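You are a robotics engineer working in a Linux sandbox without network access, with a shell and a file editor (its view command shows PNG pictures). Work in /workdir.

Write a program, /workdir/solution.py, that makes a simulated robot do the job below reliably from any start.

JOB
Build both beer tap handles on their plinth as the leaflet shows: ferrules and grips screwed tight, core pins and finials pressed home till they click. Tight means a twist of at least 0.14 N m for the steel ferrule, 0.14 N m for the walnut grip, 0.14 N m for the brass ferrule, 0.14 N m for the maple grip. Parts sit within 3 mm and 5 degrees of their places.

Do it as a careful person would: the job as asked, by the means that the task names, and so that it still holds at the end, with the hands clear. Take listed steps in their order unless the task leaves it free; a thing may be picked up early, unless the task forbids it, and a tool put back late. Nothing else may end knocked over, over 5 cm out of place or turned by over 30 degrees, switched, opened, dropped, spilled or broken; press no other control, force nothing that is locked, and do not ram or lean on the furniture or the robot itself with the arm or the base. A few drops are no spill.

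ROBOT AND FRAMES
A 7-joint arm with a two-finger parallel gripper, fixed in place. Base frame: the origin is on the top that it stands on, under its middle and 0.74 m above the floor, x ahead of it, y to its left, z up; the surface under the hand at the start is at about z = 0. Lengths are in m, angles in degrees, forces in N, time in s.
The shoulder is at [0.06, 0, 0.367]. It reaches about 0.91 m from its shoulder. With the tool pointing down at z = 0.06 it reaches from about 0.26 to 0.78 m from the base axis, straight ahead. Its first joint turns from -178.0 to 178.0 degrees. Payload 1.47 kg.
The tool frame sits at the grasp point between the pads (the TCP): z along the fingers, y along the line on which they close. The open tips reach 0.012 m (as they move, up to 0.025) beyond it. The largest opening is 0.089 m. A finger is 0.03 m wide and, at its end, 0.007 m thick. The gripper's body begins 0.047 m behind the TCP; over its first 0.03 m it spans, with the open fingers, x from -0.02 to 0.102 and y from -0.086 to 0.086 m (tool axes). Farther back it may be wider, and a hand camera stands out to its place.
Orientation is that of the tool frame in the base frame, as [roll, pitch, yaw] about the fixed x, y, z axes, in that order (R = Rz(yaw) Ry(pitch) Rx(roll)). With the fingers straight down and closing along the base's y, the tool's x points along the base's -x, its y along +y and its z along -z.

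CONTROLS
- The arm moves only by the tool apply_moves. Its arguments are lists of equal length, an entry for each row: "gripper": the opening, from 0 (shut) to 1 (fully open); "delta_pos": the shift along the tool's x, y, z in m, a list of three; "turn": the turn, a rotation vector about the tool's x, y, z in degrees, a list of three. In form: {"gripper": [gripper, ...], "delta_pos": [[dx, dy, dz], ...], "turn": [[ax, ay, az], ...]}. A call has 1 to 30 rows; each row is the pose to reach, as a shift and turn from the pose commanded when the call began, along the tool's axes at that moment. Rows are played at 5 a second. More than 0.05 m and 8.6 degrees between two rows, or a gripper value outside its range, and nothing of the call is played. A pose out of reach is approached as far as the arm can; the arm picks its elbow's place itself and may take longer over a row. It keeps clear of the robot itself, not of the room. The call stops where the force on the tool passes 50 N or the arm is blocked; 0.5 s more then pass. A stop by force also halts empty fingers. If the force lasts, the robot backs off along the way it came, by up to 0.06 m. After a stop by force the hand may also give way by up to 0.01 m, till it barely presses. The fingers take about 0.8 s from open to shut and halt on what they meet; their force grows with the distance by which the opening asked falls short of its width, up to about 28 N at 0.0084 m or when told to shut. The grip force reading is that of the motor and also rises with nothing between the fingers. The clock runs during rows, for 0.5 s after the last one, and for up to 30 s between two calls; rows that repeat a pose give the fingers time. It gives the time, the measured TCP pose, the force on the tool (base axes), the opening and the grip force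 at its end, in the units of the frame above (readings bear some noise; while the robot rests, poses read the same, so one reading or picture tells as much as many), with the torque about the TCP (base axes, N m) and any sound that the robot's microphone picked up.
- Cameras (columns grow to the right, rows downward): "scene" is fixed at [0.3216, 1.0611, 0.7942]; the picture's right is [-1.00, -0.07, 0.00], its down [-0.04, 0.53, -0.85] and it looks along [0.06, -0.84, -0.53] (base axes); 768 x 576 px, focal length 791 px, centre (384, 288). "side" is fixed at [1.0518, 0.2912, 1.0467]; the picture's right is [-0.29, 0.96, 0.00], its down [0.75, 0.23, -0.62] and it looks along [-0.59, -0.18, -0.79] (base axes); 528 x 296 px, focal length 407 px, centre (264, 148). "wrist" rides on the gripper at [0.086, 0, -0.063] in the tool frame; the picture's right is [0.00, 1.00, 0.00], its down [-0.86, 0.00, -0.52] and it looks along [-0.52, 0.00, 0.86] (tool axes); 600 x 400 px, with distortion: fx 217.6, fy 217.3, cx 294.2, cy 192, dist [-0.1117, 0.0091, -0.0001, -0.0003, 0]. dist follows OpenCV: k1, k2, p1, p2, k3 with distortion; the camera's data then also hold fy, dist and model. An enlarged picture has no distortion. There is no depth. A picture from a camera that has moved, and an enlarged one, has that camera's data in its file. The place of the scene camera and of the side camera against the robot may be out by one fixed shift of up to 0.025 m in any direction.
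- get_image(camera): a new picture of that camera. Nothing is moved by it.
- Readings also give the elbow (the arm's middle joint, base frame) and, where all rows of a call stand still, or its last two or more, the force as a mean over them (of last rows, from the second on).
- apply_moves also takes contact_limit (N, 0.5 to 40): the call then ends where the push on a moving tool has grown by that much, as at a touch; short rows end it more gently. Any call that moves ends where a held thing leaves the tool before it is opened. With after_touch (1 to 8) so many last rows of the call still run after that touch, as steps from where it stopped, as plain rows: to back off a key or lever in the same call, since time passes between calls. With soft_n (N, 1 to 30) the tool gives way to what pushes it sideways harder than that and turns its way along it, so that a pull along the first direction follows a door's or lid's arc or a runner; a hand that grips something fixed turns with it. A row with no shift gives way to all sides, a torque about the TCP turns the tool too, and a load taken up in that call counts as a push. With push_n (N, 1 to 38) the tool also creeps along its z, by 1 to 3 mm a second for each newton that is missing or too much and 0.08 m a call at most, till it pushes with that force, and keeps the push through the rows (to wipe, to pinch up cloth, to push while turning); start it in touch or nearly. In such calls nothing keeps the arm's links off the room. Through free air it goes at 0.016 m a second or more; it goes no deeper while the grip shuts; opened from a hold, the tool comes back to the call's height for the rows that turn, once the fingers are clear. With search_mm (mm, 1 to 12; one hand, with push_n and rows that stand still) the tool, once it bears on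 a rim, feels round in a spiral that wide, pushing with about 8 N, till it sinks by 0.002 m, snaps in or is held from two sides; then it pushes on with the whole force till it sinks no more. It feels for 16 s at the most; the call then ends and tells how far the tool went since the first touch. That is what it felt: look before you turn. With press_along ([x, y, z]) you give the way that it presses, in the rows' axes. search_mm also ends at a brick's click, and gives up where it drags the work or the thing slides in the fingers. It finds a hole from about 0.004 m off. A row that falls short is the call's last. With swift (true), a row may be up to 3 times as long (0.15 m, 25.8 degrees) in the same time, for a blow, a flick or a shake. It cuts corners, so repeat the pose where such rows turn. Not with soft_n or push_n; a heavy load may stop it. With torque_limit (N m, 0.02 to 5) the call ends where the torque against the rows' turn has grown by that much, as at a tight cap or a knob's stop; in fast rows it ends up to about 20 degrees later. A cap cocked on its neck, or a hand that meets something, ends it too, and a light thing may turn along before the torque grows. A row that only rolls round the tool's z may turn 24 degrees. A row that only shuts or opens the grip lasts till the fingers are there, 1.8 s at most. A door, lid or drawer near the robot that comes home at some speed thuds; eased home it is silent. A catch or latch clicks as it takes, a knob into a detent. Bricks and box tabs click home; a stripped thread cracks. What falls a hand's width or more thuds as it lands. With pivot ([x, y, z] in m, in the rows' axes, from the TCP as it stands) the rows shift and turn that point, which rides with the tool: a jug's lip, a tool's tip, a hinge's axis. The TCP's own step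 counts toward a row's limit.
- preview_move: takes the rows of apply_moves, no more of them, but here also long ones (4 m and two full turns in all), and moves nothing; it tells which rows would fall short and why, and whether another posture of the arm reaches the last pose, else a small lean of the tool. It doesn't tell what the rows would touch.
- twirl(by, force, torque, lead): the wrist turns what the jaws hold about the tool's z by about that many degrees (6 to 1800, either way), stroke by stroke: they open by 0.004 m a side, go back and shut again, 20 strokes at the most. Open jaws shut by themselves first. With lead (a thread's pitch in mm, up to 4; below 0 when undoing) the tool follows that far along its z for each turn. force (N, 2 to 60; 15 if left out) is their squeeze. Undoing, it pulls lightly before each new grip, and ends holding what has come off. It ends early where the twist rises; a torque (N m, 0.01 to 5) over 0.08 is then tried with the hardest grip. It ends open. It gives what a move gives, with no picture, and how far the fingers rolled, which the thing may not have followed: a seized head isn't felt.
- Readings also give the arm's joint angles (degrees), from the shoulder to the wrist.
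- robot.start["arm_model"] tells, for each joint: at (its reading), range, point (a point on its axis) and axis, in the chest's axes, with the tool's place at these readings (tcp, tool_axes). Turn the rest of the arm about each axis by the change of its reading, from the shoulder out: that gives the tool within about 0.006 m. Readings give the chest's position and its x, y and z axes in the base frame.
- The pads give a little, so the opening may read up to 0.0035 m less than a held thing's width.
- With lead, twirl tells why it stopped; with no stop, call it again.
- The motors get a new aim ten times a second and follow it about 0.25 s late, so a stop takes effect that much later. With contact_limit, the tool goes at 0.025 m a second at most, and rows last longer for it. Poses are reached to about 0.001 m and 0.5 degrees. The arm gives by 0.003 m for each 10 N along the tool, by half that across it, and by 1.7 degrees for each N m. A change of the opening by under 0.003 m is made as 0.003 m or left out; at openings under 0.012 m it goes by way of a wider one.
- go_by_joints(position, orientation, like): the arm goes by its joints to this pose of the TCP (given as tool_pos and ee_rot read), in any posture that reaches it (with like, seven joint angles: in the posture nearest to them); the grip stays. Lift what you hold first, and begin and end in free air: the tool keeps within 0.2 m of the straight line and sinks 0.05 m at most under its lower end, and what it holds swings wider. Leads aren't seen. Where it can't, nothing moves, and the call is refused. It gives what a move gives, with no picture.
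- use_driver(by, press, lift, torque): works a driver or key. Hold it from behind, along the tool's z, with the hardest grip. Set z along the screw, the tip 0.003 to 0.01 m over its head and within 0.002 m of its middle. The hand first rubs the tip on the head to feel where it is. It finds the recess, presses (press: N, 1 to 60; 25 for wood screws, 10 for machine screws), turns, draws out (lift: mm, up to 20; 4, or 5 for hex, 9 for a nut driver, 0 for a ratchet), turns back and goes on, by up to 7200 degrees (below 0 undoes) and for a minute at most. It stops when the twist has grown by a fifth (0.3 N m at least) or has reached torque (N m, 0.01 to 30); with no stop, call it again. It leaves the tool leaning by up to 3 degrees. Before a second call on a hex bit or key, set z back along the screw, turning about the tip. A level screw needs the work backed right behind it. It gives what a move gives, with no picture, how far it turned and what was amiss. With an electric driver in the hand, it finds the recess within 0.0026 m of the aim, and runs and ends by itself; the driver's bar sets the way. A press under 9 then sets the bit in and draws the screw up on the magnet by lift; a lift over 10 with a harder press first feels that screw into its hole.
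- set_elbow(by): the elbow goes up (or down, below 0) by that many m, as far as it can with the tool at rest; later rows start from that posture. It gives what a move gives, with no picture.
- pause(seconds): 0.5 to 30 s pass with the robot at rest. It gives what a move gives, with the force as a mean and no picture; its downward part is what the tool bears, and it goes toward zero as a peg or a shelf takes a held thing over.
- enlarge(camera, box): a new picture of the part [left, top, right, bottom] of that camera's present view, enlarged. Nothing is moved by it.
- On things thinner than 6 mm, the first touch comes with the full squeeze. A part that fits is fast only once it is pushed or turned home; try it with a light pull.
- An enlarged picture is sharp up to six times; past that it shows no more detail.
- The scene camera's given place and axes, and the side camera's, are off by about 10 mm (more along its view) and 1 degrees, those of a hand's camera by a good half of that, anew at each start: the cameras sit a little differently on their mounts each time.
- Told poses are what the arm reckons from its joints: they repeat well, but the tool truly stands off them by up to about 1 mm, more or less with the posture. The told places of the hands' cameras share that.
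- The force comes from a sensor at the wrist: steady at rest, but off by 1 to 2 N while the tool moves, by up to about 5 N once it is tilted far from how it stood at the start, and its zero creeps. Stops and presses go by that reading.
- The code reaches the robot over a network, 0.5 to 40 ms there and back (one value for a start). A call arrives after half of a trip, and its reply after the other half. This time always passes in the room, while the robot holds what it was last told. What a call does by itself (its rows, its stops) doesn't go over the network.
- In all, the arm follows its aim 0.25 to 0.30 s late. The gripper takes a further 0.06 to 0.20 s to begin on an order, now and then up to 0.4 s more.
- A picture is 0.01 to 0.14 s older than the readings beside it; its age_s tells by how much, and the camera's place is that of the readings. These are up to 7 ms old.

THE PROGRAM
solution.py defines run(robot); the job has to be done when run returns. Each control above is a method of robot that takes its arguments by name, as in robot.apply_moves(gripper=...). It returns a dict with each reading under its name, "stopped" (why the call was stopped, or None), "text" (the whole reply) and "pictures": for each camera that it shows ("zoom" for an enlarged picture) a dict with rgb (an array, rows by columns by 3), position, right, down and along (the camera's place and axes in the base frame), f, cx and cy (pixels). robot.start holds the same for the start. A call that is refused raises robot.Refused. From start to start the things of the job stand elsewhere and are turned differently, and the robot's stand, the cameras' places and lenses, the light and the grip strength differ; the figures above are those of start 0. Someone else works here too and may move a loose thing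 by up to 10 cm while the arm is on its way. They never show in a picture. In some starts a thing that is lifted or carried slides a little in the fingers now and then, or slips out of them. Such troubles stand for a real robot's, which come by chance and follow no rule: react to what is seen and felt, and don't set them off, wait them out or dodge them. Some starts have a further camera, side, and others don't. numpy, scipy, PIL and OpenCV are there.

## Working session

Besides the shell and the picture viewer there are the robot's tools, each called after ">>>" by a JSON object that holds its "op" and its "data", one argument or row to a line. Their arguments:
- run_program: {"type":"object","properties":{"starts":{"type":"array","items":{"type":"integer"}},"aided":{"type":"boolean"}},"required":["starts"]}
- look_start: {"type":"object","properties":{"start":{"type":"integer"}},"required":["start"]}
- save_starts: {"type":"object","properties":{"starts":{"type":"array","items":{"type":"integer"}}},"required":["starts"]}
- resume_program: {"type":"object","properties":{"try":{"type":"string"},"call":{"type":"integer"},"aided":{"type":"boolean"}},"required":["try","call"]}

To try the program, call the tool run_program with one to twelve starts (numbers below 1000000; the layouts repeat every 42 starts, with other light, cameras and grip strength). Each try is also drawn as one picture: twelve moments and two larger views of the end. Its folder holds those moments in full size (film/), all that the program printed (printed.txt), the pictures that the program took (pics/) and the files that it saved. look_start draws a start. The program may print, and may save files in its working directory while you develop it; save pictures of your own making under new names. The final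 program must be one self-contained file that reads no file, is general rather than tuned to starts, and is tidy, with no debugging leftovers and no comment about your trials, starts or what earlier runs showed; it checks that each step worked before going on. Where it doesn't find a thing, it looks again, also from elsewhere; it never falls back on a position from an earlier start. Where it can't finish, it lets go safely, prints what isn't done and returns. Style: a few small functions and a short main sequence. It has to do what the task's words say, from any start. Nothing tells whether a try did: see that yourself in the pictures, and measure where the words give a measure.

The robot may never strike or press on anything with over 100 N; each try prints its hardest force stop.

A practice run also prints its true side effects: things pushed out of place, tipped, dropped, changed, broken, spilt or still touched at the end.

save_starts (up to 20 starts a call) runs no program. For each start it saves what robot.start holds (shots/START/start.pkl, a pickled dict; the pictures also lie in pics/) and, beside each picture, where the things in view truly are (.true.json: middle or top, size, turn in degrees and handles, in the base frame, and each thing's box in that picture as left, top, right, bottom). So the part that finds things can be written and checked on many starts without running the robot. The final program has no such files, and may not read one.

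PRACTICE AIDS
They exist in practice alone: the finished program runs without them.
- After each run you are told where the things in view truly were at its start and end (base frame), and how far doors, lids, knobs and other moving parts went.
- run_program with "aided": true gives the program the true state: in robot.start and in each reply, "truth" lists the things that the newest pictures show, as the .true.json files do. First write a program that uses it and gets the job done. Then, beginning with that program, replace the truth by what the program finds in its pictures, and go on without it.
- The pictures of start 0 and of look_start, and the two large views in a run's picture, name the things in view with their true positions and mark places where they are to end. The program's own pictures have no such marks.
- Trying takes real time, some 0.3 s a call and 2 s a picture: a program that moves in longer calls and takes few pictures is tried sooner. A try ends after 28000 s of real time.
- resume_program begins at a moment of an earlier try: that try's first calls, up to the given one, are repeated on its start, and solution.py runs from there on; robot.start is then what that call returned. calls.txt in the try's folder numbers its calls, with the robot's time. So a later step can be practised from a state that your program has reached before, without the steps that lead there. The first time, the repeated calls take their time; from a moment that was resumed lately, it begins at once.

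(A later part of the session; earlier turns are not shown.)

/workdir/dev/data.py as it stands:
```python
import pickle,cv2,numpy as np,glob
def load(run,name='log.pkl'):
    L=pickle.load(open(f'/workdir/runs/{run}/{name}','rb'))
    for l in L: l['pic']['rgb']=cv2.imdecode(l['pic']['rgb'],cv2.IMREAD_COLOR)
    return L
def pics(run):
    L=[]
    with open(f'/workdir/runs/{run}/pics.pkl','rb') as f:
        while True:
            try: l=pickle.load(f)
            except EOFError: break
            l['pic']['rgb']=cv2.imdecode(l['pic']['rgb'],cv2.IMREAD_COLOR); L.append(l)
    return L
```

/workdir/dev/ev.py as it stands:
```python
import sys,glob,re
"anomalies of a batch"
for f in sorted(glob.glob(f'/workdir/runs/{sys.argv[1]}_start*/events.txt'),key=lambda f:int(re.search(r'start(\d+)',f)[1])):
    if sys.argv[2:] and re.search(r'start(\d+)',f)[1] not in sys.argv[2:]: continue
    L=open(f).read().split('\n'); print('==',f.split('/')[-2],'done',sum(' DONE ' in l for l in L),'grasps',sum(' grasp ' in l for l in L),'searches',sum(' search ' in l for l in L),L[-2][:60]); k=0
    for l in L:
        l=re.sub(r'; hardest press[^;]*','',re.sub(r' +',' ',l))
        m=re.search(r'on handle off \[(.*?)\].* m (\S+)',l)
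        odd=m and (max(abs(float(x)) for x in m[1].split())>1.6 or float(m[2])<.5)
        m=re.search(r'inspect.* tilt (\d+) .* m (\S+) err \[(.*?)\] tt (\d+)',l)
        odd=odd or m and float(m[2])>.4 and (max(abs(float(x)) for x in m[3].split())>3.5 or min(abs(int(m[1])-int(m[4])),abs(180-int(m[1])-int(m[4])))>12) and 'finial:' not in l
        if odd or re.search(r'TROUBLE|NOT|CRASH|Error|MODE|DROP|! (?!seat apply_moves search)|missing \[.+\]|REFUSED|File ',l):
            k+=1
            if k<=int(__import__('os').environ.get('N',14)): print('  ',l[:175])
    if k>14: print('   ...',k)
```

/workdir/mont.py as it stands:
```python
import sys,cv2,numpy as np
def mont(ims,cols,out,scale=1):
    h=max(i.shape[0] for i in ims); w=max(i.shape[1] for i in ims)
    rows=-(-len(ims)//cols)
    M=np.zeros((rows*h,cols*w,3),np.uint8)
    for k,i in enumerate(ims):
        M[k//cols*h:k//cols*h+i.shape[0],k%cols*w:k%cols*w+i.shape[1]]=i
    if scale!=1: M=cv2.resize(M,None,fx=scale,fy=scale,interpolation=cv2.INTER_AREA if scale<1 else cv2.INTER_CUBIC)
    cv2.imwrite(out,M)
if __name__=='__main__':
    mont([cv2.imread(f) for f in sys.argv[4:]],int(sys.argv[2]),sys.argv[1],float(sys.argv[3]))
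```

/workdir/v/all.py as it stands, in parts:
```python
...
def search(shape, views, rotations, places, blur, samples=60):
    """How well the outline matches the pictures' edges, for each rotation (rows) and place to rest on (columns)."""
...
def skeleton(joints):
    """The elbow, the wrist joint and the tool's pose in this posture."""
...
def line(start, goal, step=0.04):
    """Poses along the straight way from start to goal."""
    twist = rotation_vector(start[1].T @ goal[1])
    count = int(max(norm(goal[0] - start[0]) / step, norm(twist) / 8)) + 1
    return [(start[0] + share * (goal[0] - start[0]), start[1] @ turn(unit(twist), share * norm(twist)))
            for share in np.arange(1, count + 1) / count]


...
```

>>> {"op": "run_program", "data": {
  "starts": [0,13,6,14,9,23,27],
  "aided": true
}}

```text
start 0: the program ran to its end; ended at 1725 s after 880 calls; force stops 0; side effects: none; picture: runs/024_start0/film.png
truly, at the start (base frame, m): red collar middle [0.396, 0.242, 0.006], turned 134.0 degrees; white collar middle [0.504, 0.098, 0.019], turned -33.0 degrees; wooden barrel middle [0.348, -0.181, 0.021], turned -93.0 degrees; black collar middle [0.205, -0.311, 0.02], turned -133.0 degrees; blue collar middle [0.252, -0.19, 0.02], turned -158.0 degrees; wooden hop cone middle [0.279, -0.059, 0.021], turned -153.0 degrees; steel ferrule middle [0.392, 0.052, 0.013], turned -90.0 degrees; walnut grip middle [0.257, 0.018, 0.016], turned 155.0 degrees; steel core pin middle [0.568, -0.017, 0.063], turned 40.0 degrees; steel finial middle [0.659, 0.071, 0.015], turned 7.0 degrees; brass ferrule middle [0.293, -0.244, 0.027], turned -12.0 degrees; maple grip middle [0.175, -0.243, 0.029], turned -133.0 degrees; brass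 core pin middle [0.245, -0.273, 0.063], turned 43.0 degrees; brass finial middle [0.098, -0.298, 0.016], turned -176.0 degrees; barrel handle rack middle [0.504, 0.057, 0.02], turned -140.0 degrees
truly, at the end (base frame, m): red collar middle [0.381, -0.053, 0.116], turned 90.0 degrees; white collar middle [0.381, -0.052, 0.17], turned -55.0 degrees; wooden barrel middle [0.381, -0.053, 0.143], turned -55.0 degrees; black collar middle [0.307, -0.127, 0.116], turned -41.0 degrees; blue collar middle [0.307, -0.128, 0.17], turned -54.0 degrees; wooden hop cone middle [0.307, -0.127, 0.143], turned 59.0 degrees; steel ferrule middle [0.381, -0.053, 0.043], turned 102.0 degrees; walnut grip middle [0.381, -0.053, 0.079], turned 90.0 degrees; steel core pin middle [0.381, -0.052, 0.141], turned 47.0 degrees; steel finial middle [0.382, -0.051, 0.191], turned 60.0 degrees; brass ferrule middle [0.308, -0.127, 0.043], turned 124.0 degrees; maple grip middle [0.308, -0.127, 0.079], turned 58.0 degrees; brass core pin middle [0.307, -0.127, 0.141], turned 76.0 degrees; brass finial middle [0.307, -0.128, 0.193], turned -119.0 degrees; tap handle leaflet middle [0.473, -0.319, 0.133], turned -133.0 degrees; barrel handle rack middle [0.505, 0.058, 0.02], turned -140.0 degrees
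steel finial: it does not go on; trying again
Both tap handles are built.

start 13: the program ran to its end; ended at 859 s after 591 calls; force stops 0; side effects: none; picture: runs/024_start13/film.png
truly, at the start (base frame, m): red collar middle [0.637, 0.054, 0.016], turned 103.0 degrees; white collar middle [0.211, 0.014, 0.006], turned -99.0 degrees; wooden barrel middle [0.535, 0.097, 0.035], turned 167.0 degrees; black collar middle [0.295, -0.439, 0.006], turned 35.0 degrees; blue collar middle [0.111, -0.318, 0.014], turned -157.0 degrees; wooden hop cone middle [0.249, -0.29, 0.035], turned 105.0 degrees; steel ferrule middle [0.388, 0.173, 0.013], turned 58.0 degrees; walnut grip middle [0.565, -0.058, 0.023], turned -81.0 degrees; steel core pin middle [0.575, 0.009, 0.063], turned 45.0 degrees; steel finial middle [0.318, -0.01, 0.015], turned 178.0 degrees; brass ferrule middle [0.325, 0.062, 0.013], turned 172.0 degrees; maple grip middle [0.371, -0.154, 0.016], turned 121.0 degrees; brass core pin middle [0.204, -0.317, 0.063], turned 31.0 degrees; brass finial middle [0.399, -0.207, 0.016], turned -23.0 degrees; tap handle leaflet middle [0.562, -0.259, 0.133], turned -136.0 degrees; hop handle rack middle [0.154, -0.233, 0.02], turned -149.0 degrees
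truly, at the end (base frame, m): red collar middle [0.66, 0.081, 0.006], turned 90.0 degrees; white collar middle [0.204, 0.059, 0.006], turned -99.0 degrees; wooden barrel middle [0.514, 0.126, 0.032], turned -142.0 degrees; black collar middle [0.253, -0.455, 0.006], turned 35.0 degrees; blue collar middle [0.107, -0.321, 0.013], turned -160.0 degrees; wooden hop cone middle [0.294, -0.275, 0.02], turned 123.0 degrees; steel ferrule middle [0.385, 0.175, 0.013], turned 144.0 degrees; walnut grip middle [0.555, -0.077, 0.015], turned -112.0 degrees; steel core pin middle [0.575, 0.009, 0.063], turned 45.0 degrees; steel finial middle [0.295, -0.002, 0.015], turned -109.0 degrees; brass ferrule middle [0.321, 0.07, 0.012], turned 105.0 degrees; maple grip middle [0.392, -0.129, 0.016], turned 141.0 degrees; brass core pin middle [0.204, -0.317, 0.063], turned 31.0 degrees; brass finial middle [0.423, -0.174, 0.013], turned -12.0 degrees; tap handle leaflet middle [0.562, -0.259, 0.133], turned -136.0 degrees; barrel handle rack middle [0.506, 0.078, 0.02], turned -135.0 degrees
Both tap handles are built.

start 6: the program ran to its end; ended at 3935 s after 2674 calls; force stops 0; side effects: none; picture: runs/024_start6/film.png
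truly, at the start (base frame, m): red collar middle [0.385, -0.022, 0.006], turned -61.0 degrees; white collar middle [0.261, 0.03, 0.006], turned -47.0 degrees; wooden barrel middle [0.511, 0.161, 0.021], turned 113.0 degrees; black collar middle [0.092, -0.305, 0.019], turned 112.0 degrees; blue collar middle [0.337, -0.11, 0.006], turned -41.0 degrees; wooden hop cone middle [0.253, -0.226, 0.021], turned 7.0 degrees; steel ferrule middle [0.233, 0.114, 0.013], turned -33.0 degrees; walnut grip middle [0.542, 0.022, 0.016], turned -51.0 degrees; steel core pin middle [0.482, 0.055, 0.063], turned 46.0 degrees; steel finial middle [0.498, -0.025, 0.015], turned 131.0 degrees; brass ferrule middle [0.191, -0.016, 0.013], turned -41.0 degrees; maple grip middle [0.395, -0.126, 0.016], turned -8.0 degrees; brass core pin middle [0.157, -0.321, 0.063], turned 40.0 degrees; brass finial middle [0.123, -0.359, 0.03], turned 9.0 degrees; barrel handle rack middle [0.411, 0.122, 0.02], turned -134.0 degrees
truly, at the end (base frame, m): red collar middle [0.31, -0.053, 0.116], turned -90.0 degrees; white collar middle [0.31, -0.053, 0.17], turned -71.0 degrees; wooden barrel middle [0.31, -0.053, 0.143], turned 54.0 degrees; black collar middle [0.236, -0.126, 0.116], turned 166.0 degrees; blue collar middle [0.236, -0.127, 0.17], turned -87.0 degrees; wooden hop cone middle [0.236, -0.126, 0.143], turned 33.0 degrees; steel ferrule middle [0.31, -0.053, 0.043], turned -154.0 degrees; walnut grip middle [0.31, -0.053, 0.079], turned 84.0 degrees; steel core pin middle [0.31, -0.053, 0.141], turned 42.0 degrees; steel finial middle [0.31, -0.053, 0.191], turned -135.0 degrees; brass ferrule middle [0.237, -0.127, 0.043], turned 179.0 degrees; maple grip middle [0.237, -0.127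, 0.079], turned 41.0 degrees; brass core pin middle [0.236, -0.127, 0.142], turned 118.0 degrees; brass finial middle [0.235, -0.127, 0.192], turned 68.0 degrees; tap handle leaflet middle [0.459, -0.294, 0.133], turned -136.0 degrees; hop handle rack middle [0.094, -0.246, 0.02], turned -140.0 degrees
brass pin: no way to get the hand there; trying again
brass pin: it was not found; trying again
brass pin: it was not found; trying again
brass pin: it was not found; trying again
brass pin: it was not found; trying again
brass pin: no way to get the hand there; trying again
black collar: no way to get the hand there; trying again
blue collar: the fingers did not get it; trying again
brass finial: it did not click; trying again
brass finial: it did not click; trying again
brass finial: it did not click; trying again
brass finial: it did not click; trying again
brass finial: it did not click; trying again
brass finial: it did not click; trying again
brass finial: it did not click; trying again
brass finial: it did not click; trying again
Stopped: the brass finial could not be fitted. Not done: brass finial

start 14: the program ran to its end; ended at 1241 s after 518 calls; force stops 0; side effects: none; picture: runs/024_start14/film.png
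truly, at the start (base frame, m): red collar middle [0.139, 0.283, 0.02], turned 93.0 degrees; white collar middle [0.27, 0.428, 0.006], turned 17.0 degrees; wooden barrel middle [0.23, 0.022, 0.021], turned -104.0 degrees; black collar middle [0.799, 0.211, 0.006], turned -172.0 degrees; blue collar middle [0.398, 0.3, 0.006], turned -110.0 degrees; wooden hop cone middle [0.557, 0.299, 0.021], turned -172.0 degrees; steel ferrule middle [0.329, 0.052, 0.013], turned -85.0 degrees; walnut grip middle [0.284, 0.284, 0.015], turned 111.0 degrees; steel core pin middle [0.181, 0.294, 0.063], turned 177.0 degrees; steel finial middle [0.388, 0.033, 0.015], turned 50.0 degrees; brass ferrule middle [0.381, 0.114, 0.013], turned -33.0 degrees; maple grip middle [0.544, 0.216, 0.019], turned 143.0 degrees; brass core pin middle [0.634, 0.25, 0.063], turned 172.0 degrees; brass finial middle [0.715, 0.277, 0.016], turned -64.0 degrees; hop handle rack middle [0.62, 0.153, 0.02], turned -8.0 degrees
truly, at the end (base frame, m): red collar middle [0.139, 0.282, 0.02], turned 93.0 degrees; white collar middle [0.27, 0.428, 0.006], turned 17.0 degrees; wooden barrel middle [0.23, 0.022, 0.021], turned -104.0 degrees; black collar middle [0.799, 0.211, 0.006], turned -172.0 degrees; blue collar middle [0.398, 0.3, 0.006], turned -110.0 degrees; wooden hop cone middle [0.557, 0.299, 0.021], turned -172.0 degrees; steel ferrule middle [0.368, 0.207, 0.043], turned 158.0 degrees; walnut grip middle [0.368, 0.207, 0.079], turned 113.0 degrees; steel core pin middle [0.367, 0.207, 0.142], turned 137.0 degrees; steel finial middle [0.388, 0.033, 0.015], turned 50.0 degrees; brass ferrule middle [0.472, 0.207, 0.043], turned 150.0 degrees; maple grip middle [0.472, 0.207, 0.079],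 turned 153.0 degrees; brass core pin middle [0.472, 0.206, 0.148], turned 109.0 degrees; brass finial middle [0.715, 0.277, 0.016], turned -64.0 degrees; hop handle rack middle [0.62, 0.153, 0.02], turned -8.0 degrees; tap handle leaflet middle [0.53, 0.459, 0.133], turned 1.0 degrees
brass pin: it does not go on; trying again
brass pin: no way to get the hand there; trying again
Stopped: no place to look from. Not done: brass pin, red collar, black collar, barrel, hop cone, white collar, blue collar, steel finial, brass finial

start 9: the program ran to its end; ended at 1715 s after 968 calls; force stops 0; side effects: none; picture: runs/024_start9/film.png
truly, at the start (base frame, m): red collar middle [0.622, 0.19, 0.006], turned 120.0 degrees; white collar middle [0.523, 0.136, 0.02], turned -128.0 degrees; wooden barrel middle [0.367, 0.117, 0.021], turned -123.0 degrees; black collar middle [0.275, -0.218, 0.019], turned -142.0 degrees; blue collar middle [0.454, -0.116, 0.006], turned -14.0 degrees; wooden hop cone middle [0.407, -0.199, 0.021], turned -60.0 degrees; steel ferrule middle [0.301, 0.132, 0.013], turned 9.0 degrees; walnut grip middle [0.314, 0.007, 0.016], turned 40.0 degrees; steel core pin middle [0.605, 0.039, 0.063], turned 45.0 degrees; steel finial middle [0.504, 0.276, 0.015], turned -56.0 degrees; brass ferrule middle [0.087, -0.261, 0.013], turned 48.0 degrees; maple grip middle [0.213, -0.343, 0.016], turned 178.0 degrees; brass core pin middle [0.287, -0.289, 0.063], turned 36.0 degrees; brass finial middle [0.262, 0.016, 0.016], turned 116.0 degrees; barrel handle rack middle [0.535, 0.108, 0.02], turned -135.0 degrees; tap handle leaflet middle [0.578, -0.231, 0.133], turned -133.0 degrees
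truly, at the end (base frame, m): red collar middle [0.416, -0.018, 0.116], turned 95.0 degrees; white collar middle [0.416, -0.018, 0.17], turned -140.0 degrees; wooden barrel middle [0.417, -0.018, 0.143], turned 139.0 degrees; black collar middle [0.343, -0.092, 0.116], turned -116.0 degrees; blue collar middle [0.342, -0.091, 0.17], turned -32.0 degrees; wooden hop cone middle [0.343, -0.091, 0.143], turned -101.0 degrees; steel ferrule middle [0.416, -0.018, 0.043], turned -40.0 degrees; walnut grip middle [0.416, -0.018, 0.079], turned 103.0 degrees; steel core pin middle [0.416, -0.018, 0.141], turned 56.0 degrees; steel finial middle [0.416, -0.018, 0.191], turned -95.0 degrees; brass ferrule middle [0.343, -0.091, 0.043], turned -169.0 degrees; maple grip middle [0.343, -0.091, 0.079], turned 81.0 degrees; brass finial middle [0.342, -0.091, 0.193], turned 87.0 degrees; barrel handle rack middle [0.535, 0.108, 0.02], turned -135.0 degrees
steel ferrule: it slipped; trying again
barrel: it slipped; trying again
brass finial: it slipped; trying again
Both tap handles are built.

start 23: the program ran to its end; ended at 1742 s after 825 calls; force stops 0; side effects: none; picture: runs/024_start23/film.png
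truly, at the start (base frame, m): red collar middle [0.253, 0.439, 0.02], turned -13.0 degrees; white collar middle [0.345, 0.331, 0.02], turned 3.0 degrees; wooden barrel middle [0.21, 0.249, 0.021], turned -155.0 degrees; black collar middle [0.219, -0.236, 0.006], turned -133.0 degrees; blue collar middle [0.155, 0.05, 0.006], turned 14.0 degrees; wooden hop cone middle [0.166, 0.156, 0.021], turned 83.0 degrees; steel ferrule middle [0.365, 0.24, 0.013], turned -142.0 degrees; walnut grip middle [0.255, 0.51, 0.015], turned 5.0 degrees; steel core pin middle [0.356, 0.391, 0.063], turned 82.0 degrees; steel finial middle [0.343, 0.092, 0.015], turned 42.0 degrees; brass ferrule middle [0.408, -0.108, 0.013], turned 177.0 degrees; maple grip middle [0.378, 0.155, 0.016], turned -9.0 degrees; brass core pin middle [0.346, -0.074, 0.063], turned 93.0 degrees; brass finial middle [0.23, 0.005, 0.016], turned 161.0 degrees; barrel handle rack middle [0.259, 0.405, 0.02], turned -98.0 degrees; tap handle leaflet middle [0.522, 0.145, 0.133], turned -91.0 degrees
truly, at the end (base frame, m): red collar middle [0.257, 0.182, 0.116], turned -41.0 degrees; white collar middle [0.37, 0.339, 0.02], turned 58.0 degrees; wooden barrel middle [0.256, 0.182, 0.143], turned 141.0 degrees; black collar middle [0.257, 0.079, 0.116], turned -54.0 degrees; blue collar middle [0.155, 0.05, 0.006], turned 14.0 degrees; wooden hop cone middle [0.166, 0.156, 0.021], turned 83.0 degrees; steel ferrule middle [0.257, 0.182, 0.043], turned 63.0 degrees; walnut grip middle [0.257, 0.182, 0.079], turned -157.0 degrees; steel core pin middle [0.256, 0.182, 0.142], turned 76.0 degrees; steel finial middle [0.343, 0.092, 0.015], turned 42.0 degrees; brass ferrule middle [0.257, 0.078, 0.043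], turned 158.0 degrees; maple grip middle [0.257, 0.078, 0.079], turned -178.0 degrees; brass core pin middle [0.257, 0.079, 0.142], turned 125.0 degrees; brass finial middle [0.23, 0.005, 0.016], turned 161.0 degrees; tap handle leaflet middle [0.522, 0.145, 0.133], turned -91.0 degrees; hop handle rack middle [0.248, -0.08, 0.02], turned -87.0 degrees
steel ferrule: it slipped; trying again
walnut grip: it slipped; trying again
hop cone: no way to get the hand there; trying again
hop cone: no way to get the hand there; trying again
hop cone: no way to get the hand there; trying again
hop cone: no way to get the hand there; trying again
hop cone: no way to get the hand there; trying again
hop cone: no way to get the hand there; trying again
hop cone: no way to get the hand there; trying again
hop cone: no way to get the hand there; trying again
Stopped: the hop cone could not be fitted. Not done: hop cone, white collar, blue collar, steel finial, brass finial

start 27: the program ran to its end; ended at 1520 s after 807 calls; force stops 0; side effects: none; picture: runs/024_start27/film.png
truly, at the start (base frame, m): red collar middle [0.137, 0.511, 0.006], turned -59.0 degrees; white collar middle [0.183, 0.198, 0.018], turned 47.0 degrees; wooden barrel middle [0.46, 0.169, 0.021], turned 4.0 degrees; black collar middle [0.733, 0.398, 0.006], turned -58.0 degrees; blue collar middle [0.333, 0.223, 0.006], turned 5.0 degrees; wooden hop cone middle [0.426, 0.397, 0.021], turned 68.0 degrees; steel ferrule middle [0.248, 0.31, 0.013], turned -117.0 degrees; walnut grip middle [0.311, 0.108, 0.016], turned -53.0 degrees; steel core pin middle [0.17, 0.383, 0.063], turned 172.0 degrees; steel finial middle [0.154, 0.272, 0.029], turned -90.0 degrees; brass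 ferrule middle [0.714, 0.452, 0.013], turned -79.0 degrees; maple grip middle [0.556, 0.332, 0.023], turned 77.0 degrees; brass core pin middle [0.642, 0.314, 0.063], turned 176.0 degrees; brass finial middle [0.392, 0.22, 0.016], turned -120.0 degrees; hop handle rack middle [0.636, 0.217, 0.02], turned -4.0 degrees
truly, at the end (base frame, m): red collar middle [0.368, 0.307, 0.116], turned -97.0 degrees; white collar middle [0.368, 0.307, 0.17], turned 55.0 degrees; wooden barrel middle [0.368, 0.307, 0.143], turned 23.0 degrees; black collar middle [0.472, 0.307, 0.116], turned -45.0 degrees; blue collar middle [0.472, 0.306, 0.17], turned 66.0 degrees; wooden hop cone middle [0.472, 0.306, 0.143], turned 57.0 degrees; steel ferrule middle [0.368, 0.307, 0.043], turned 138.0 degrees; walnut grip middle [0.368, 0.307, 0.079], turned -41.0 degrees; steel core pin middle [0.368, 0.307, 0.141], turned 147.0 degrees; steel finial middle [0.369, 0.306, 0.191], turned -119.0 degrees; brass ferrule middle [0.472, 0.307, 0.043], turned -117.0 degrees; maple grip middle [0.472, 0.307, 0.079], turned -42.0 degrees; brass core pin middle [0.472, 0.306, 0.141], turned -175.0 degrees; brass finial middle [0.472, 0.305, 0.193], turned -98.0 degrees; barrel handle rack middle [0.156, 0.286, 0.02], turned -8.0 degrees; tap handle leaflet middle [0.457, 0.569, 0.133], turned -1.0 degrees
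Both tap handles are built.
```

```bash
cd /workdir; N=22 python3 dev/ev.py 024 0 6 14 23 9 27
```

```text
== 024_start0 done 14 grasps 22 searches 8 880 END mem 401 cpu 244 t 1725.0
   0 MODE top()
   322 NOT still there maple grip
   435 on handle off [0.6 1.8 1.6] steel pin at [381.8 -52.7 142.6] tilt 0 sc 0.45 m 0.60 err [ 0.8 -0.7 0.6] tt 2
   483 on handle off [1.3 1.8 0.7] brass pin at [ 308.7 -126.2 141.7] tilt 0 sc 0.45 m 0.57 err [ 0.7 -0.2 -0.3] tt 2
   649 NOT still there steel finial
   724 TROUBLE in seat it does not go on
   737 NOT seen on handle
   832 on handle off [1.2 2.4 0.8] steel finial at [382.4 -52.1 191.5] tilt 0 sc 0.80 m 0.79 err [ 0.4 -1.1 0.5] tt 1
== 024_start6 done 13 grasps 22 searches 6 2674 END mem 434 cpu 808 t 3935.5
   421 on handle off [-1.1 0. -1.9] steel pin at [308.4 -53.1 139.1] tilt 0 sc 0.36 m 0.50 err [-1.6 -0.1 -1.9] tt 1
   507 TROUBLE in enter no way to get the hand there
   507 TROUBLE in seat no way to get the hand there
   522 NOT seen on handle
   623 stock taken t=1277.8 missing ['brass pin']
   728 stock taken t=1443.2 missing ['brass pin']
   736 NOT seen on handle
   826 stock taken t=1596.6 missing ['brass pin']
   935 stock taken t=1771.4 missing ['brass pin']
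   946 NOT seen on handle
   1036 stock taken t=1926.4 missing ['brass pin']
   1144 stock taken t=2088.5 missing ['brass pin']
   1155 NOT seen on handle
   1247 stock taken t=2257.4 missing ['brass pin']
   1363 stock taken t=2422.7 missing ['brass pin']
   1373 NOT seen on handle
   1568 TROUBLE in enter no way to get the hand there
   1578 on handle off [1.3 0.5 9.1] brass pin at [ 237. -125.9 150.1] tilt 0 sc 0.54 m 0.68 err [-1. 0.1 -1.9] tt 179
   1721 TROUBLE in enter no way to get the hand there
   1721 TROUBLE in seat no way to get the hand there
   1736 NOT seen on handle
   1856 on handle off [-0.4 0.5 -0.2] hop cone at [ 235.3 -126. 142.8] tilt 0 sc 0.54 m 0.44 err [-0.7 0. -0.2] tt 0
   ... 50
== 024_start9 done 14 grasps 24 searches 3 968 END mem 396 cpu 251 t 1715.2
   185 ! seat apply_moves stopped in row 1: the held thing left the tool
   185 TROUBLE in enter it slipped
   185 TROUBLE in seat it slipped
   193 NOT seen on handle
   462 NOT still there maple grip
   692 ! seat go_by_joints heard: thud ; stopped: the held thing left the tool
   692 TROUBLE in enter it slipped
   692 TROUBLE in seat it slipped
   704 NOT seen on handle
   914 ! take apply_moves stopped in row 5: the held thing left the tool
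   923 NOT seen on handle
== 024_start14 done 5 grasps 11 searches 4 518 END mem 378 cpu 235 t 1240.8
   418 TROUBLE in seat it does not go on
   431 NOT seen on handle
   515 TROUBLE in enter no way to get the hand there
   517 TROUBLE in seen_on_handle no place to look from
   517 TROUBLE in mount no place to look from
== 024_start23 done 9 grasps 16 searches 5 825 END mem 361 cpu 499 t 1742.0
   133 inspect black collar: black collar at [ 216.3 -235.8 1.7] tilt 0 sc 0.82 m 0.82 err [-2.7 0.2 -4.3] tt 0
   163 ! set_down go_by_joints stopped: the held thing left the tool
   163 TROUBLE in enter it slipped
   163 TROUBLE in set_down it slipped
   171 NOT seen on handle
   398 ! set_down apply_moves stopped in row 7: the held thing left the tool
   398 TROUBLE in enter it slipped
   398 TROUBLE in set_down it slipped
   406 NOT seen on handle
   752 TROUBLE in enter no way to get the hand there
   753 TROUBLE in enter no way to get the hand there
   753 TROUBLE in drag no way to get the hand there
   761 NOT seen on handle
   761 TROUBLE in enter no way to get the hand there
   762 TROUBLE in enter no way to get the hand there
   762 TROUBLE in drag no way to get the hand there
   770 NOT seen on handle
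   770 TROUBLE in enter no way to get the hand there
   771 TROUBLE in enter no way to get the hand there
   771 TROUBLE in drag no way to get the hand there
   779 NOT seen on handle
   779 TROUBLE in enter no way to get the hand there
   ... 42
== 024_start27 done 14 grasps 20 searches 5 807 END mem 368 cpu 196 t 1520.5
   158 ! set_down apply_moves out of reach, approached as far as the arm can: row 18 (row 18: the arm would meet the robot's body; short by 0.005 m and 0.0 degrees)
   261 NOT still there brass ferrule
```

```bash
cd /workdir; grep "MODE\|DRAG result\|TROUBLE" runs/024_start13/events.txt | cut -c1-150
```

```text
0 MODE drags()
175 MODE swing in True [-68.4 -20.   -1.4 150.   -0.7  50.    0.8]
176 MODE swing in True [ -5.3  -8.3 -42.8 153.9 132.8 -39.4 123.3]
177 MODE swing out [0.3689 0.3514 0.3328] True [ 18.    2.9   2.  149.1 -71.7 -48.9   2.7]
179 MODE swing in True [-68.  -20.1  -1.9 150.   -0.8  50.1   0.4]
180 MODE swing in True [ -4.   -8.6 -43.8 154.1 132.3 -39.7 123.9]
181 MODE swing out [ 0.4534 -0.1107  0.2802] True [-19.1  -4.9  -0.6 129.8   9.6  60.  -19.8]
295 DRAG result steel ferrule [-3.  1. -0.] tilt 90 axis [0.53 0.85 0.01]
352 DRAG result brass ferrule [-4.  9. -1.] tilt 107 axis [-0.99  0.14  0.01]
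365 DRAG result walnut grip [-10. -19.  -7.] tilt 85 axis [ 0.87 -0.44 -0.24]
377 DRAG result maple grip [38. -1. -1.] tilt 85 axis [-0.8  -0.59  0.09]
390 DRAG result red collar [ 23.  27. -10.] tilt 0 axis [0.52 0.5  0.69]
405 DRAG result black collar [-42. -16.  -1.] tilt 0 axis [0. 0. 1.]
417 DRAG result barrel [-21.  29.  -3.] tilt 94 axis [0. 0. 1.]
490 DRAG result hop cone [ 45.  15. -16.] tilt 97 axis [0. 0. 1.]
504 DRAG result white collar [-7. 44. -0.] tilt 0 axis [0. 0. 1.]
520 DRAG result blue collar [-3. -3. -1.] tilt 0 axis [-0.54 -0.28  0.79]
532 DRAG result steel finial [-23.   8.  -1.] tilt 90 axis [0. 0. 1.]
590 DRAG result brass finial [25. 33. -4.] tilt 116 axis [0. 0. 1.]
```

```bash
cd /workdir; awk '$1>=468 && $1<=524' runs/024_start6/log.txt | grep -v enlarge | sed 's/ F \[[^]]*\] Tz [^ ]*//' | cut -c1-230 | head -48; sed -n '/^1721/,$p' runs/024_start6/events.txt | cut -c1-150 | head -60
```

```text
468 seat mv20  t 1052.5 [0.2299, -0.1265, 0.2698] [-179.8, 0.6, -146.6] q [-111, -98, 50, 161, 55, 110, 51] w 0.0099 | 
469 seat mv2  t 1053.5 [0.2361, -0.1271, 0.2601] [-179.9, 0.2, -155.9] q [-109, -98, 53, 162, 57, 108, 62] w 0.0099 | 
470 seat PREVIEW row 2 (row 2: the arm would meet the robot's body; short by 0.027 m and 0.0 degrees; another posture of the arm reaches the last pose)
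472 seat PREVIEW row 21, 22, 23, 24, 25, 26, 27 (row 21: the arm would meet the robot's body; short by 0.001 m and 110.0 degrees; another posture of the arm reaches the last pose)
473 seat go_by_joints  t 1056.2 [0.2184, -0.1077, 0.3054] [-178.8, -3.6, -37.0] q [-75, -77, 28, 165, 30, 88, -31] w 0.0099 | 
476 seat mv20  t 1060.8 [0.2275, -0.1253, 0.276] [179.1, -1.1, 59.5] q [-75, -67, 33, 166, 32, 79, -127] w 0.0099 | 
477 seat mv6  t 1062.7 [0.2355, -0.1256, 0.2602] [-179.9, 0.2, 84.5] q [-75, -64, 37, 166, 34, 75, -151] w 0.0099 | 
478 seat PREVIEW row 2 (row 2: the arm would meet the robot's body; short by 0.009 m and 0.0 degrees; another posture of the arm reaches the last pose)
480 seat PREVIEW row 16, 17, 18, 19, 20, 21, 22, 23 (row 16: the arm would meet the robot's body; short by 0.0 m and 147.0 degrees; another posture of the arm reaches the last pose)
483 seat mv20  t 1067.4 [0.233, -0.1241, 0.2717] [180.0, -0.8, -28.5] q [-98, -86, 48, 163, 49, 97, -57] w 0.0099 | 
484 seat mv4  t 1068.8 [0.2325, -0.1232, 0.2715] [180.0, -0.6, -50.5] q [-102, -90, 49, 162, 51, 101, -38] w 0.0099 | 
487 seat mv20  t 1073.4 [0.223, -0.124, 0.2834] [-179.4, 1.8, -159.9] q [-114, -100, 46, 161, 52, 113, 61] w 0.0099 | 
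488 seat mv5  t 1075.0 [0.2354, -0.1262, 0.2605] [-179.9, -0.3, 174.5] q [-109, -98, 53, 162, 56, 108, 92] w 0.0099 | 
489 seat PREVIEW row 2 (row 2: the arm would meet the robot's body; short by 0.017 m and 0.0 degrees; another posture of the arm reaches the last pose)
491 seat PREVIEW row 18, 19, 20, 21, 22, 23, 24, 25, 26, 27, 28, 29 (row 18: the arm would meet the robot's body; short by 0.001 m and 176.0 degrees; another posture of the arm reaches the last pose)
494 seat mv20  t 1079.7 [0.2234, -0.1046, 0.301] [-177.4, -1.9, -86.5] q [-85, -84, 36, 164, 38, 94, 11] w 0.0099 | 
495 seat mv10  t 1082.3 [0.2176, -0.1084, 0.3061] [-178.6, -3.6, -36.6] q [-75, -76, 28, 165, 30, 87, -31] w 0.0099 | 
497 seat PREVIEW row 15 (row 15: the arm would meet the robot's body; short by 0.003 m and 5.0 degrees; another posture of the arm reaches the last pose)
500 seat mv16  t 1086.2 [0.2187, -0.1196, 0.294] [178.5, -1.7, 37.9] q [-76, -72, 30, 165, 30, 84, -107] w 0.0099 | 
502 seat PREVIEW row 13 (row 13: the arm would meet the robot's body; short by 0.006 m and 6.0 degrees; another posture of the arm reaches the last pose)
505 seat mv7  t 1088.2 [0.2205, -0.124, 0.2866] [178.2, -0.9, 75.8] q [-77, -69, 31, 165, 31, 82, -145] w 0.0099 | 
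507 seat PREVIEW row 12, 13 (row 12: the arm would meet the robot's body; short by 0.005 m and 3.0 degrees; another posture of the arm reaches the last pose)
510 set_down mv20  t 1093.1 [0.3381, -0.0002, 0.3492] [-166.4, 12.9, 36.4] q [-90, -65, 58, 129, 38, 111, -86] w 0.0099 | 
511 set_down mv20  t 1097.7 [0.4208, 0.1798, 0.2654] [145.0, 14.4, -21.1] q [-92, -94, 71, 96, 54, 125, -9] w 0.0099 | 
512 set_down mv20  t 1102.2 [0.3215, 0.3935, 0.0796] [179.5, -64.9, -67.5] q [-65, -102, 100, 69, 38, 103, 111] w 0.0099 | 
514 set_down mv18 {'contact_limit': 3} t 1106.4 [0.3221, 0.394, 0.0435] [179.5, -65.0, -67.5] q [-68, -102, 105, 65, 36, 101, 116] w 0.0099 | 
515 set_down/let_go mv1  t 1107.6 [0.3221, 0.394, 0.0435] [179.5, -65.0, -67.5] q [-68, -102, 105, 65, 36, 101, 116] w 0.0255 | 
516 set_down/let_go mv4  t 1108.9 [0.3214, 0.3943, 0.1039] [179.5, -64.9, -67.5] q [-65, -98, 102, 72, 34, 102, 111] w 0.0255 | 
517 seen_on_handle/look go_by_joints  t 1113.3 [0.3045, 0.0695, 0.3357] [-180.0, 5.2, 15.9] q [15, -40, 0, 149, 0, 76, 0] w 0.0255 | 
519 seen_on_handle/look go_by_joints  t 1115.5 [0.2144, -0.2236, 0.3361] [-179.8, 4.8, -55.6] q [-56, -36, 0, 146, 0, 75, 0] w 0.0255 | 
521 seen_on_handle/look go_by_joints  t 1117.1 [0.3259, -0.0951, 0.3359] [179.7, 4.8, -19.7] q [-19, -34, 0, 145, 0, 74, 0] w 0.0255 | 
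523 take/inspect/look go_by_joints  t 1119.1 [0.3643, 0.1781, 0.2968] [180.0, -15.1, 30.3] q [30, -32, 1, 156, 0, 41, 0] w 0.0255 | 
1721 TROUBLE in enter no way to get the hand there
1721 TROUBLE in seat no way to get the hand there
1730 set down [0.3372 0.3556 0.0062] tool [-179.7, -0.1, 52.1]
1736 NOT seen on handle
1742 inspect black collar: black collar at [336.8 357.4   5.1] tilt 0 sc 0.73 m 0.72 err [-0.2  0.4 -0.9] tt 0
1745 grasp black collar cost 0.8 fits 1 pitch 0 w 36+16 tilt 0 side 0 roll -4 in hand [ 0.  0. 22.]
1759   ! seat apply_moves search the tool went since the first touch: [0.0001, -0.0012, -0.0003] ; stopped in row 2: it sank and bears again, or is he
1761 seated black collar foot 119.5
1773 on handle off [-0.1 -0.  -0.8] black collar at [ 235.6 -126.4  115.2] tilt 0 sc 0.57 m 0.55 err [-1.4 -0.4 -0.8] tt 0
1773 DONE black collar t=2973.9
1776 grasp barrel cost 0.2 fits 1 pitch 0 w 40+16 tilt 0 side 0 roll 28 in hand [ 0.  0. 11.]
1788 seated barrel foot 122.9
1797 on handle off [-0.4  0.6 -0.3] barrel at [309.1 -52.5 142.7] tilt 0 sc 0.71 m 0.70 err [-0.9  0.5 -0.3] tt 0
1797 DONE barrel t=3010.8
1800 grasp hop cone cost 0.2 fits 1 pitch 0 w 41+16 tilt 0 side 0 roll 2 in hand [0. 0. 9.]
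1814 seated hop cone foot 122.2
1856 on handle off [-0.4  0.5 -0.2] hop cone at [ 235.3 -126.   142.8] tilt 0 sc 0.54 m 0.44 err [-0.7  0.  -0.2] tt 0
1856 DONE hop cone t=3052.1
1859 grasp white collar cost 0.9 fits 1 pitch 0 w 32+16 tilt 0 side 0 roll 3 in hand [ 0.  0. 23.]
1871 seated white collar foot 163.6
1879 on handle off [-1.3  0.2 -0.8] white collar at [308.2 -52.9 169.2] tilt 0 sc 0.68 m 0.64 err [-0.8  0.1 -0.8] tt 0
1879 DONE white collar t=3085.5
1882 grasp blue collar cost 2.4 fits 1 pitch -15 w 32+16 tilt -15 side 0 roll -26 in hand [ 1.  0. 25.]
1888 TROUBLE in close_on the fingers did not get it
1898 NOT seen on handle
1904 inspect blue collar: blue collar at [ 316.4 -122.4   18.4] tilt 69 sc 0.37 m -0.39 err [-20.6  71.6  12.4] tt 0
1953 inspect blue collar: blue collar at [ 335.3 -194.2    5.1] tilt 0 sc 0.81 m 0.80 err [-1.7 -0.2 -0.9] tt 0
1953 stock taken t=3194.8 missing []
1956 grasp blue collar cost 0.8 fits 1 pitch 0 w 32+16 tilt 0 side 0 roll 47 in hand [ 0.  0. 23.]
1969   ! seat apply_moves search the tool went since the first touch: [0.0029, -0.0006, -0.0012]
1971 seated blue collar foot 163.0
1982 on handle off [-0.1 -1.  -0.3] blue collar at [ 235.7 -127.4  169.7] tilt 0 sc 0.75 m 0.65 err [-1.3 -0.4 -0.3] tt 0
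1982 DONE blue collar t=3249.9
1992 ball axis [-0.69 -0.61 -0.39] heading -139 steel finial at [497.2 -25.7  14.8] tilt 113 sc 0.64 m 0.00 err [-0.8 -0.7 -0.2] tt 113 yaw 131.0
1995 grasp steel finial cost 3.5 fits 0 pitch 82 w 29+16 tilt -31 side 0 roll -134 in hand [-0.  0. 22.]
2011 set down [0.6134 0.2062 0.0162] tool [-179.9, -65.2, -9.4]
2017 inspect steel finial: steel finial at [609.5 207.4  13.7] tilt 0 sc 0.43 m 0.43 err [ 0.5 -0.6 -1.3] tt 0
2027 ball axis [0. 0. 1.] heading 0 steel finial at [609.  207.8  13.8] tilt 0 sc 0.49 m 0.00 err [-0.  -0.2 -1.2] tt 0 yaw -99.0
2030 grasp steel finial cost 0.4 fits 1 pitch 0 w 29+16 tilt 0 side 0 roll 3 in hand [ 0.  0. 16.]
2041   ! seat apply_moves search the tool went since the first touch: [0.0053, 0.0011, 0.0001]
2043 seated steel finial foot 177.4
2057 pushed foot 175.9 clicks 1
2065 on handle off [-0.7  0.1 -0.8] steel finial at [308.8 -53.  189.8] tilt 0 sc 0.78 m 0.77 err [-1.2 -0.  -1.2] tt 0
2065 DONE steel finial t=3383.0
2068 grasp brass finial cost 1.0 fits 1 pitch 0 w 28+16 tilt 0 side 0 roll -28 in hand [ 0.  0. 13.]
2082 seated brass finial foot 178.8
2100 pushed foot 172.2 clicks 0 NOT
2134 pushed foot 176.1 clicks 0 NOT
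2134 TROUBLE in press it did not click
2144 on handle off [-1.   0.6 -0.4] brass finial at [ 234.7 -125.8  191.6] tilt 0 sc 0.75 m 0.74 err [-0.3  0.2 -0.4] tt 0
2178 pushed foot 172.7 clicks 0 NOT
2210 pushed foot 176.2 clicks 0 NOT
2210 TROUBLE in press it did not click
2220 on handle off [-0.2  1.8  0. ] brass finial at [ 235.5 -124.7  192. ] tilt 0 sc 0.73 m 0.71 err [-0.5  0.3  0. ] tt 0
2254 pushed foot 172.7 clicks 0 NOT
2288 pushed foot 176.2 clicks 0 NOT
2288 TROUBLE in press it did not click
2300 on handle off [-1.2  1.6 -0.3] brass finial at [ 234.5 -124.9  191.7] tilt 0 sc 0.69 m 0.68 err [-0.5  0.1 -0.3] tt 0
2331 pushed foot 172.8 clicks 0 NOT
2363 pushed foot 176.0 clicks 0 NOT
```

```bash
cd /workdir; cat > dev/r11.py <<'E'
from lib import *
import re,ast
im=np.full((700,1400,3),255,np.uint8)
for f in sorted(glob.glob('runs/02[234]_start*/log.txt')):
    for l in open(f):
        m=re.search(r' q (\[.*?\])',l)
        if m:
            q=np.array(ast.literal_eval(m[1]),float)
            if q[1]<-25:
                e,w,_=skeleton(q); c=(255,0,0) if 'go_by_joints' in l else (0,0,255)
                if 'start6' in f and c==(0,0,255): c=(0,160,0)
                cv2.circle(im,(int(350+e[0]*1000),int(350-e[1]*1000)),2,c,-1); cv2.circle(im,(int(1050+e[0]*1000),int(900-e[2]*1000)),2,c,-1)
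for k in range(0,1400,100): cv2.line(im,(k+50,0),(k+50,700),(200,200,200)); cv2.line(im,(0,k+50),(700,k+50),(200,200,200))
a=cv2.imread('shots/6/pics/000_scene.png'); b=cv2.imread('shots/23/pics/000_scene.png')
cv2.imwrite('v/a.png',np.vstack([im,cv2.resize(np.hstack([a,b]),(1400,525))]))
E
python3 dev/r11.py
```

```text
(no output)
```

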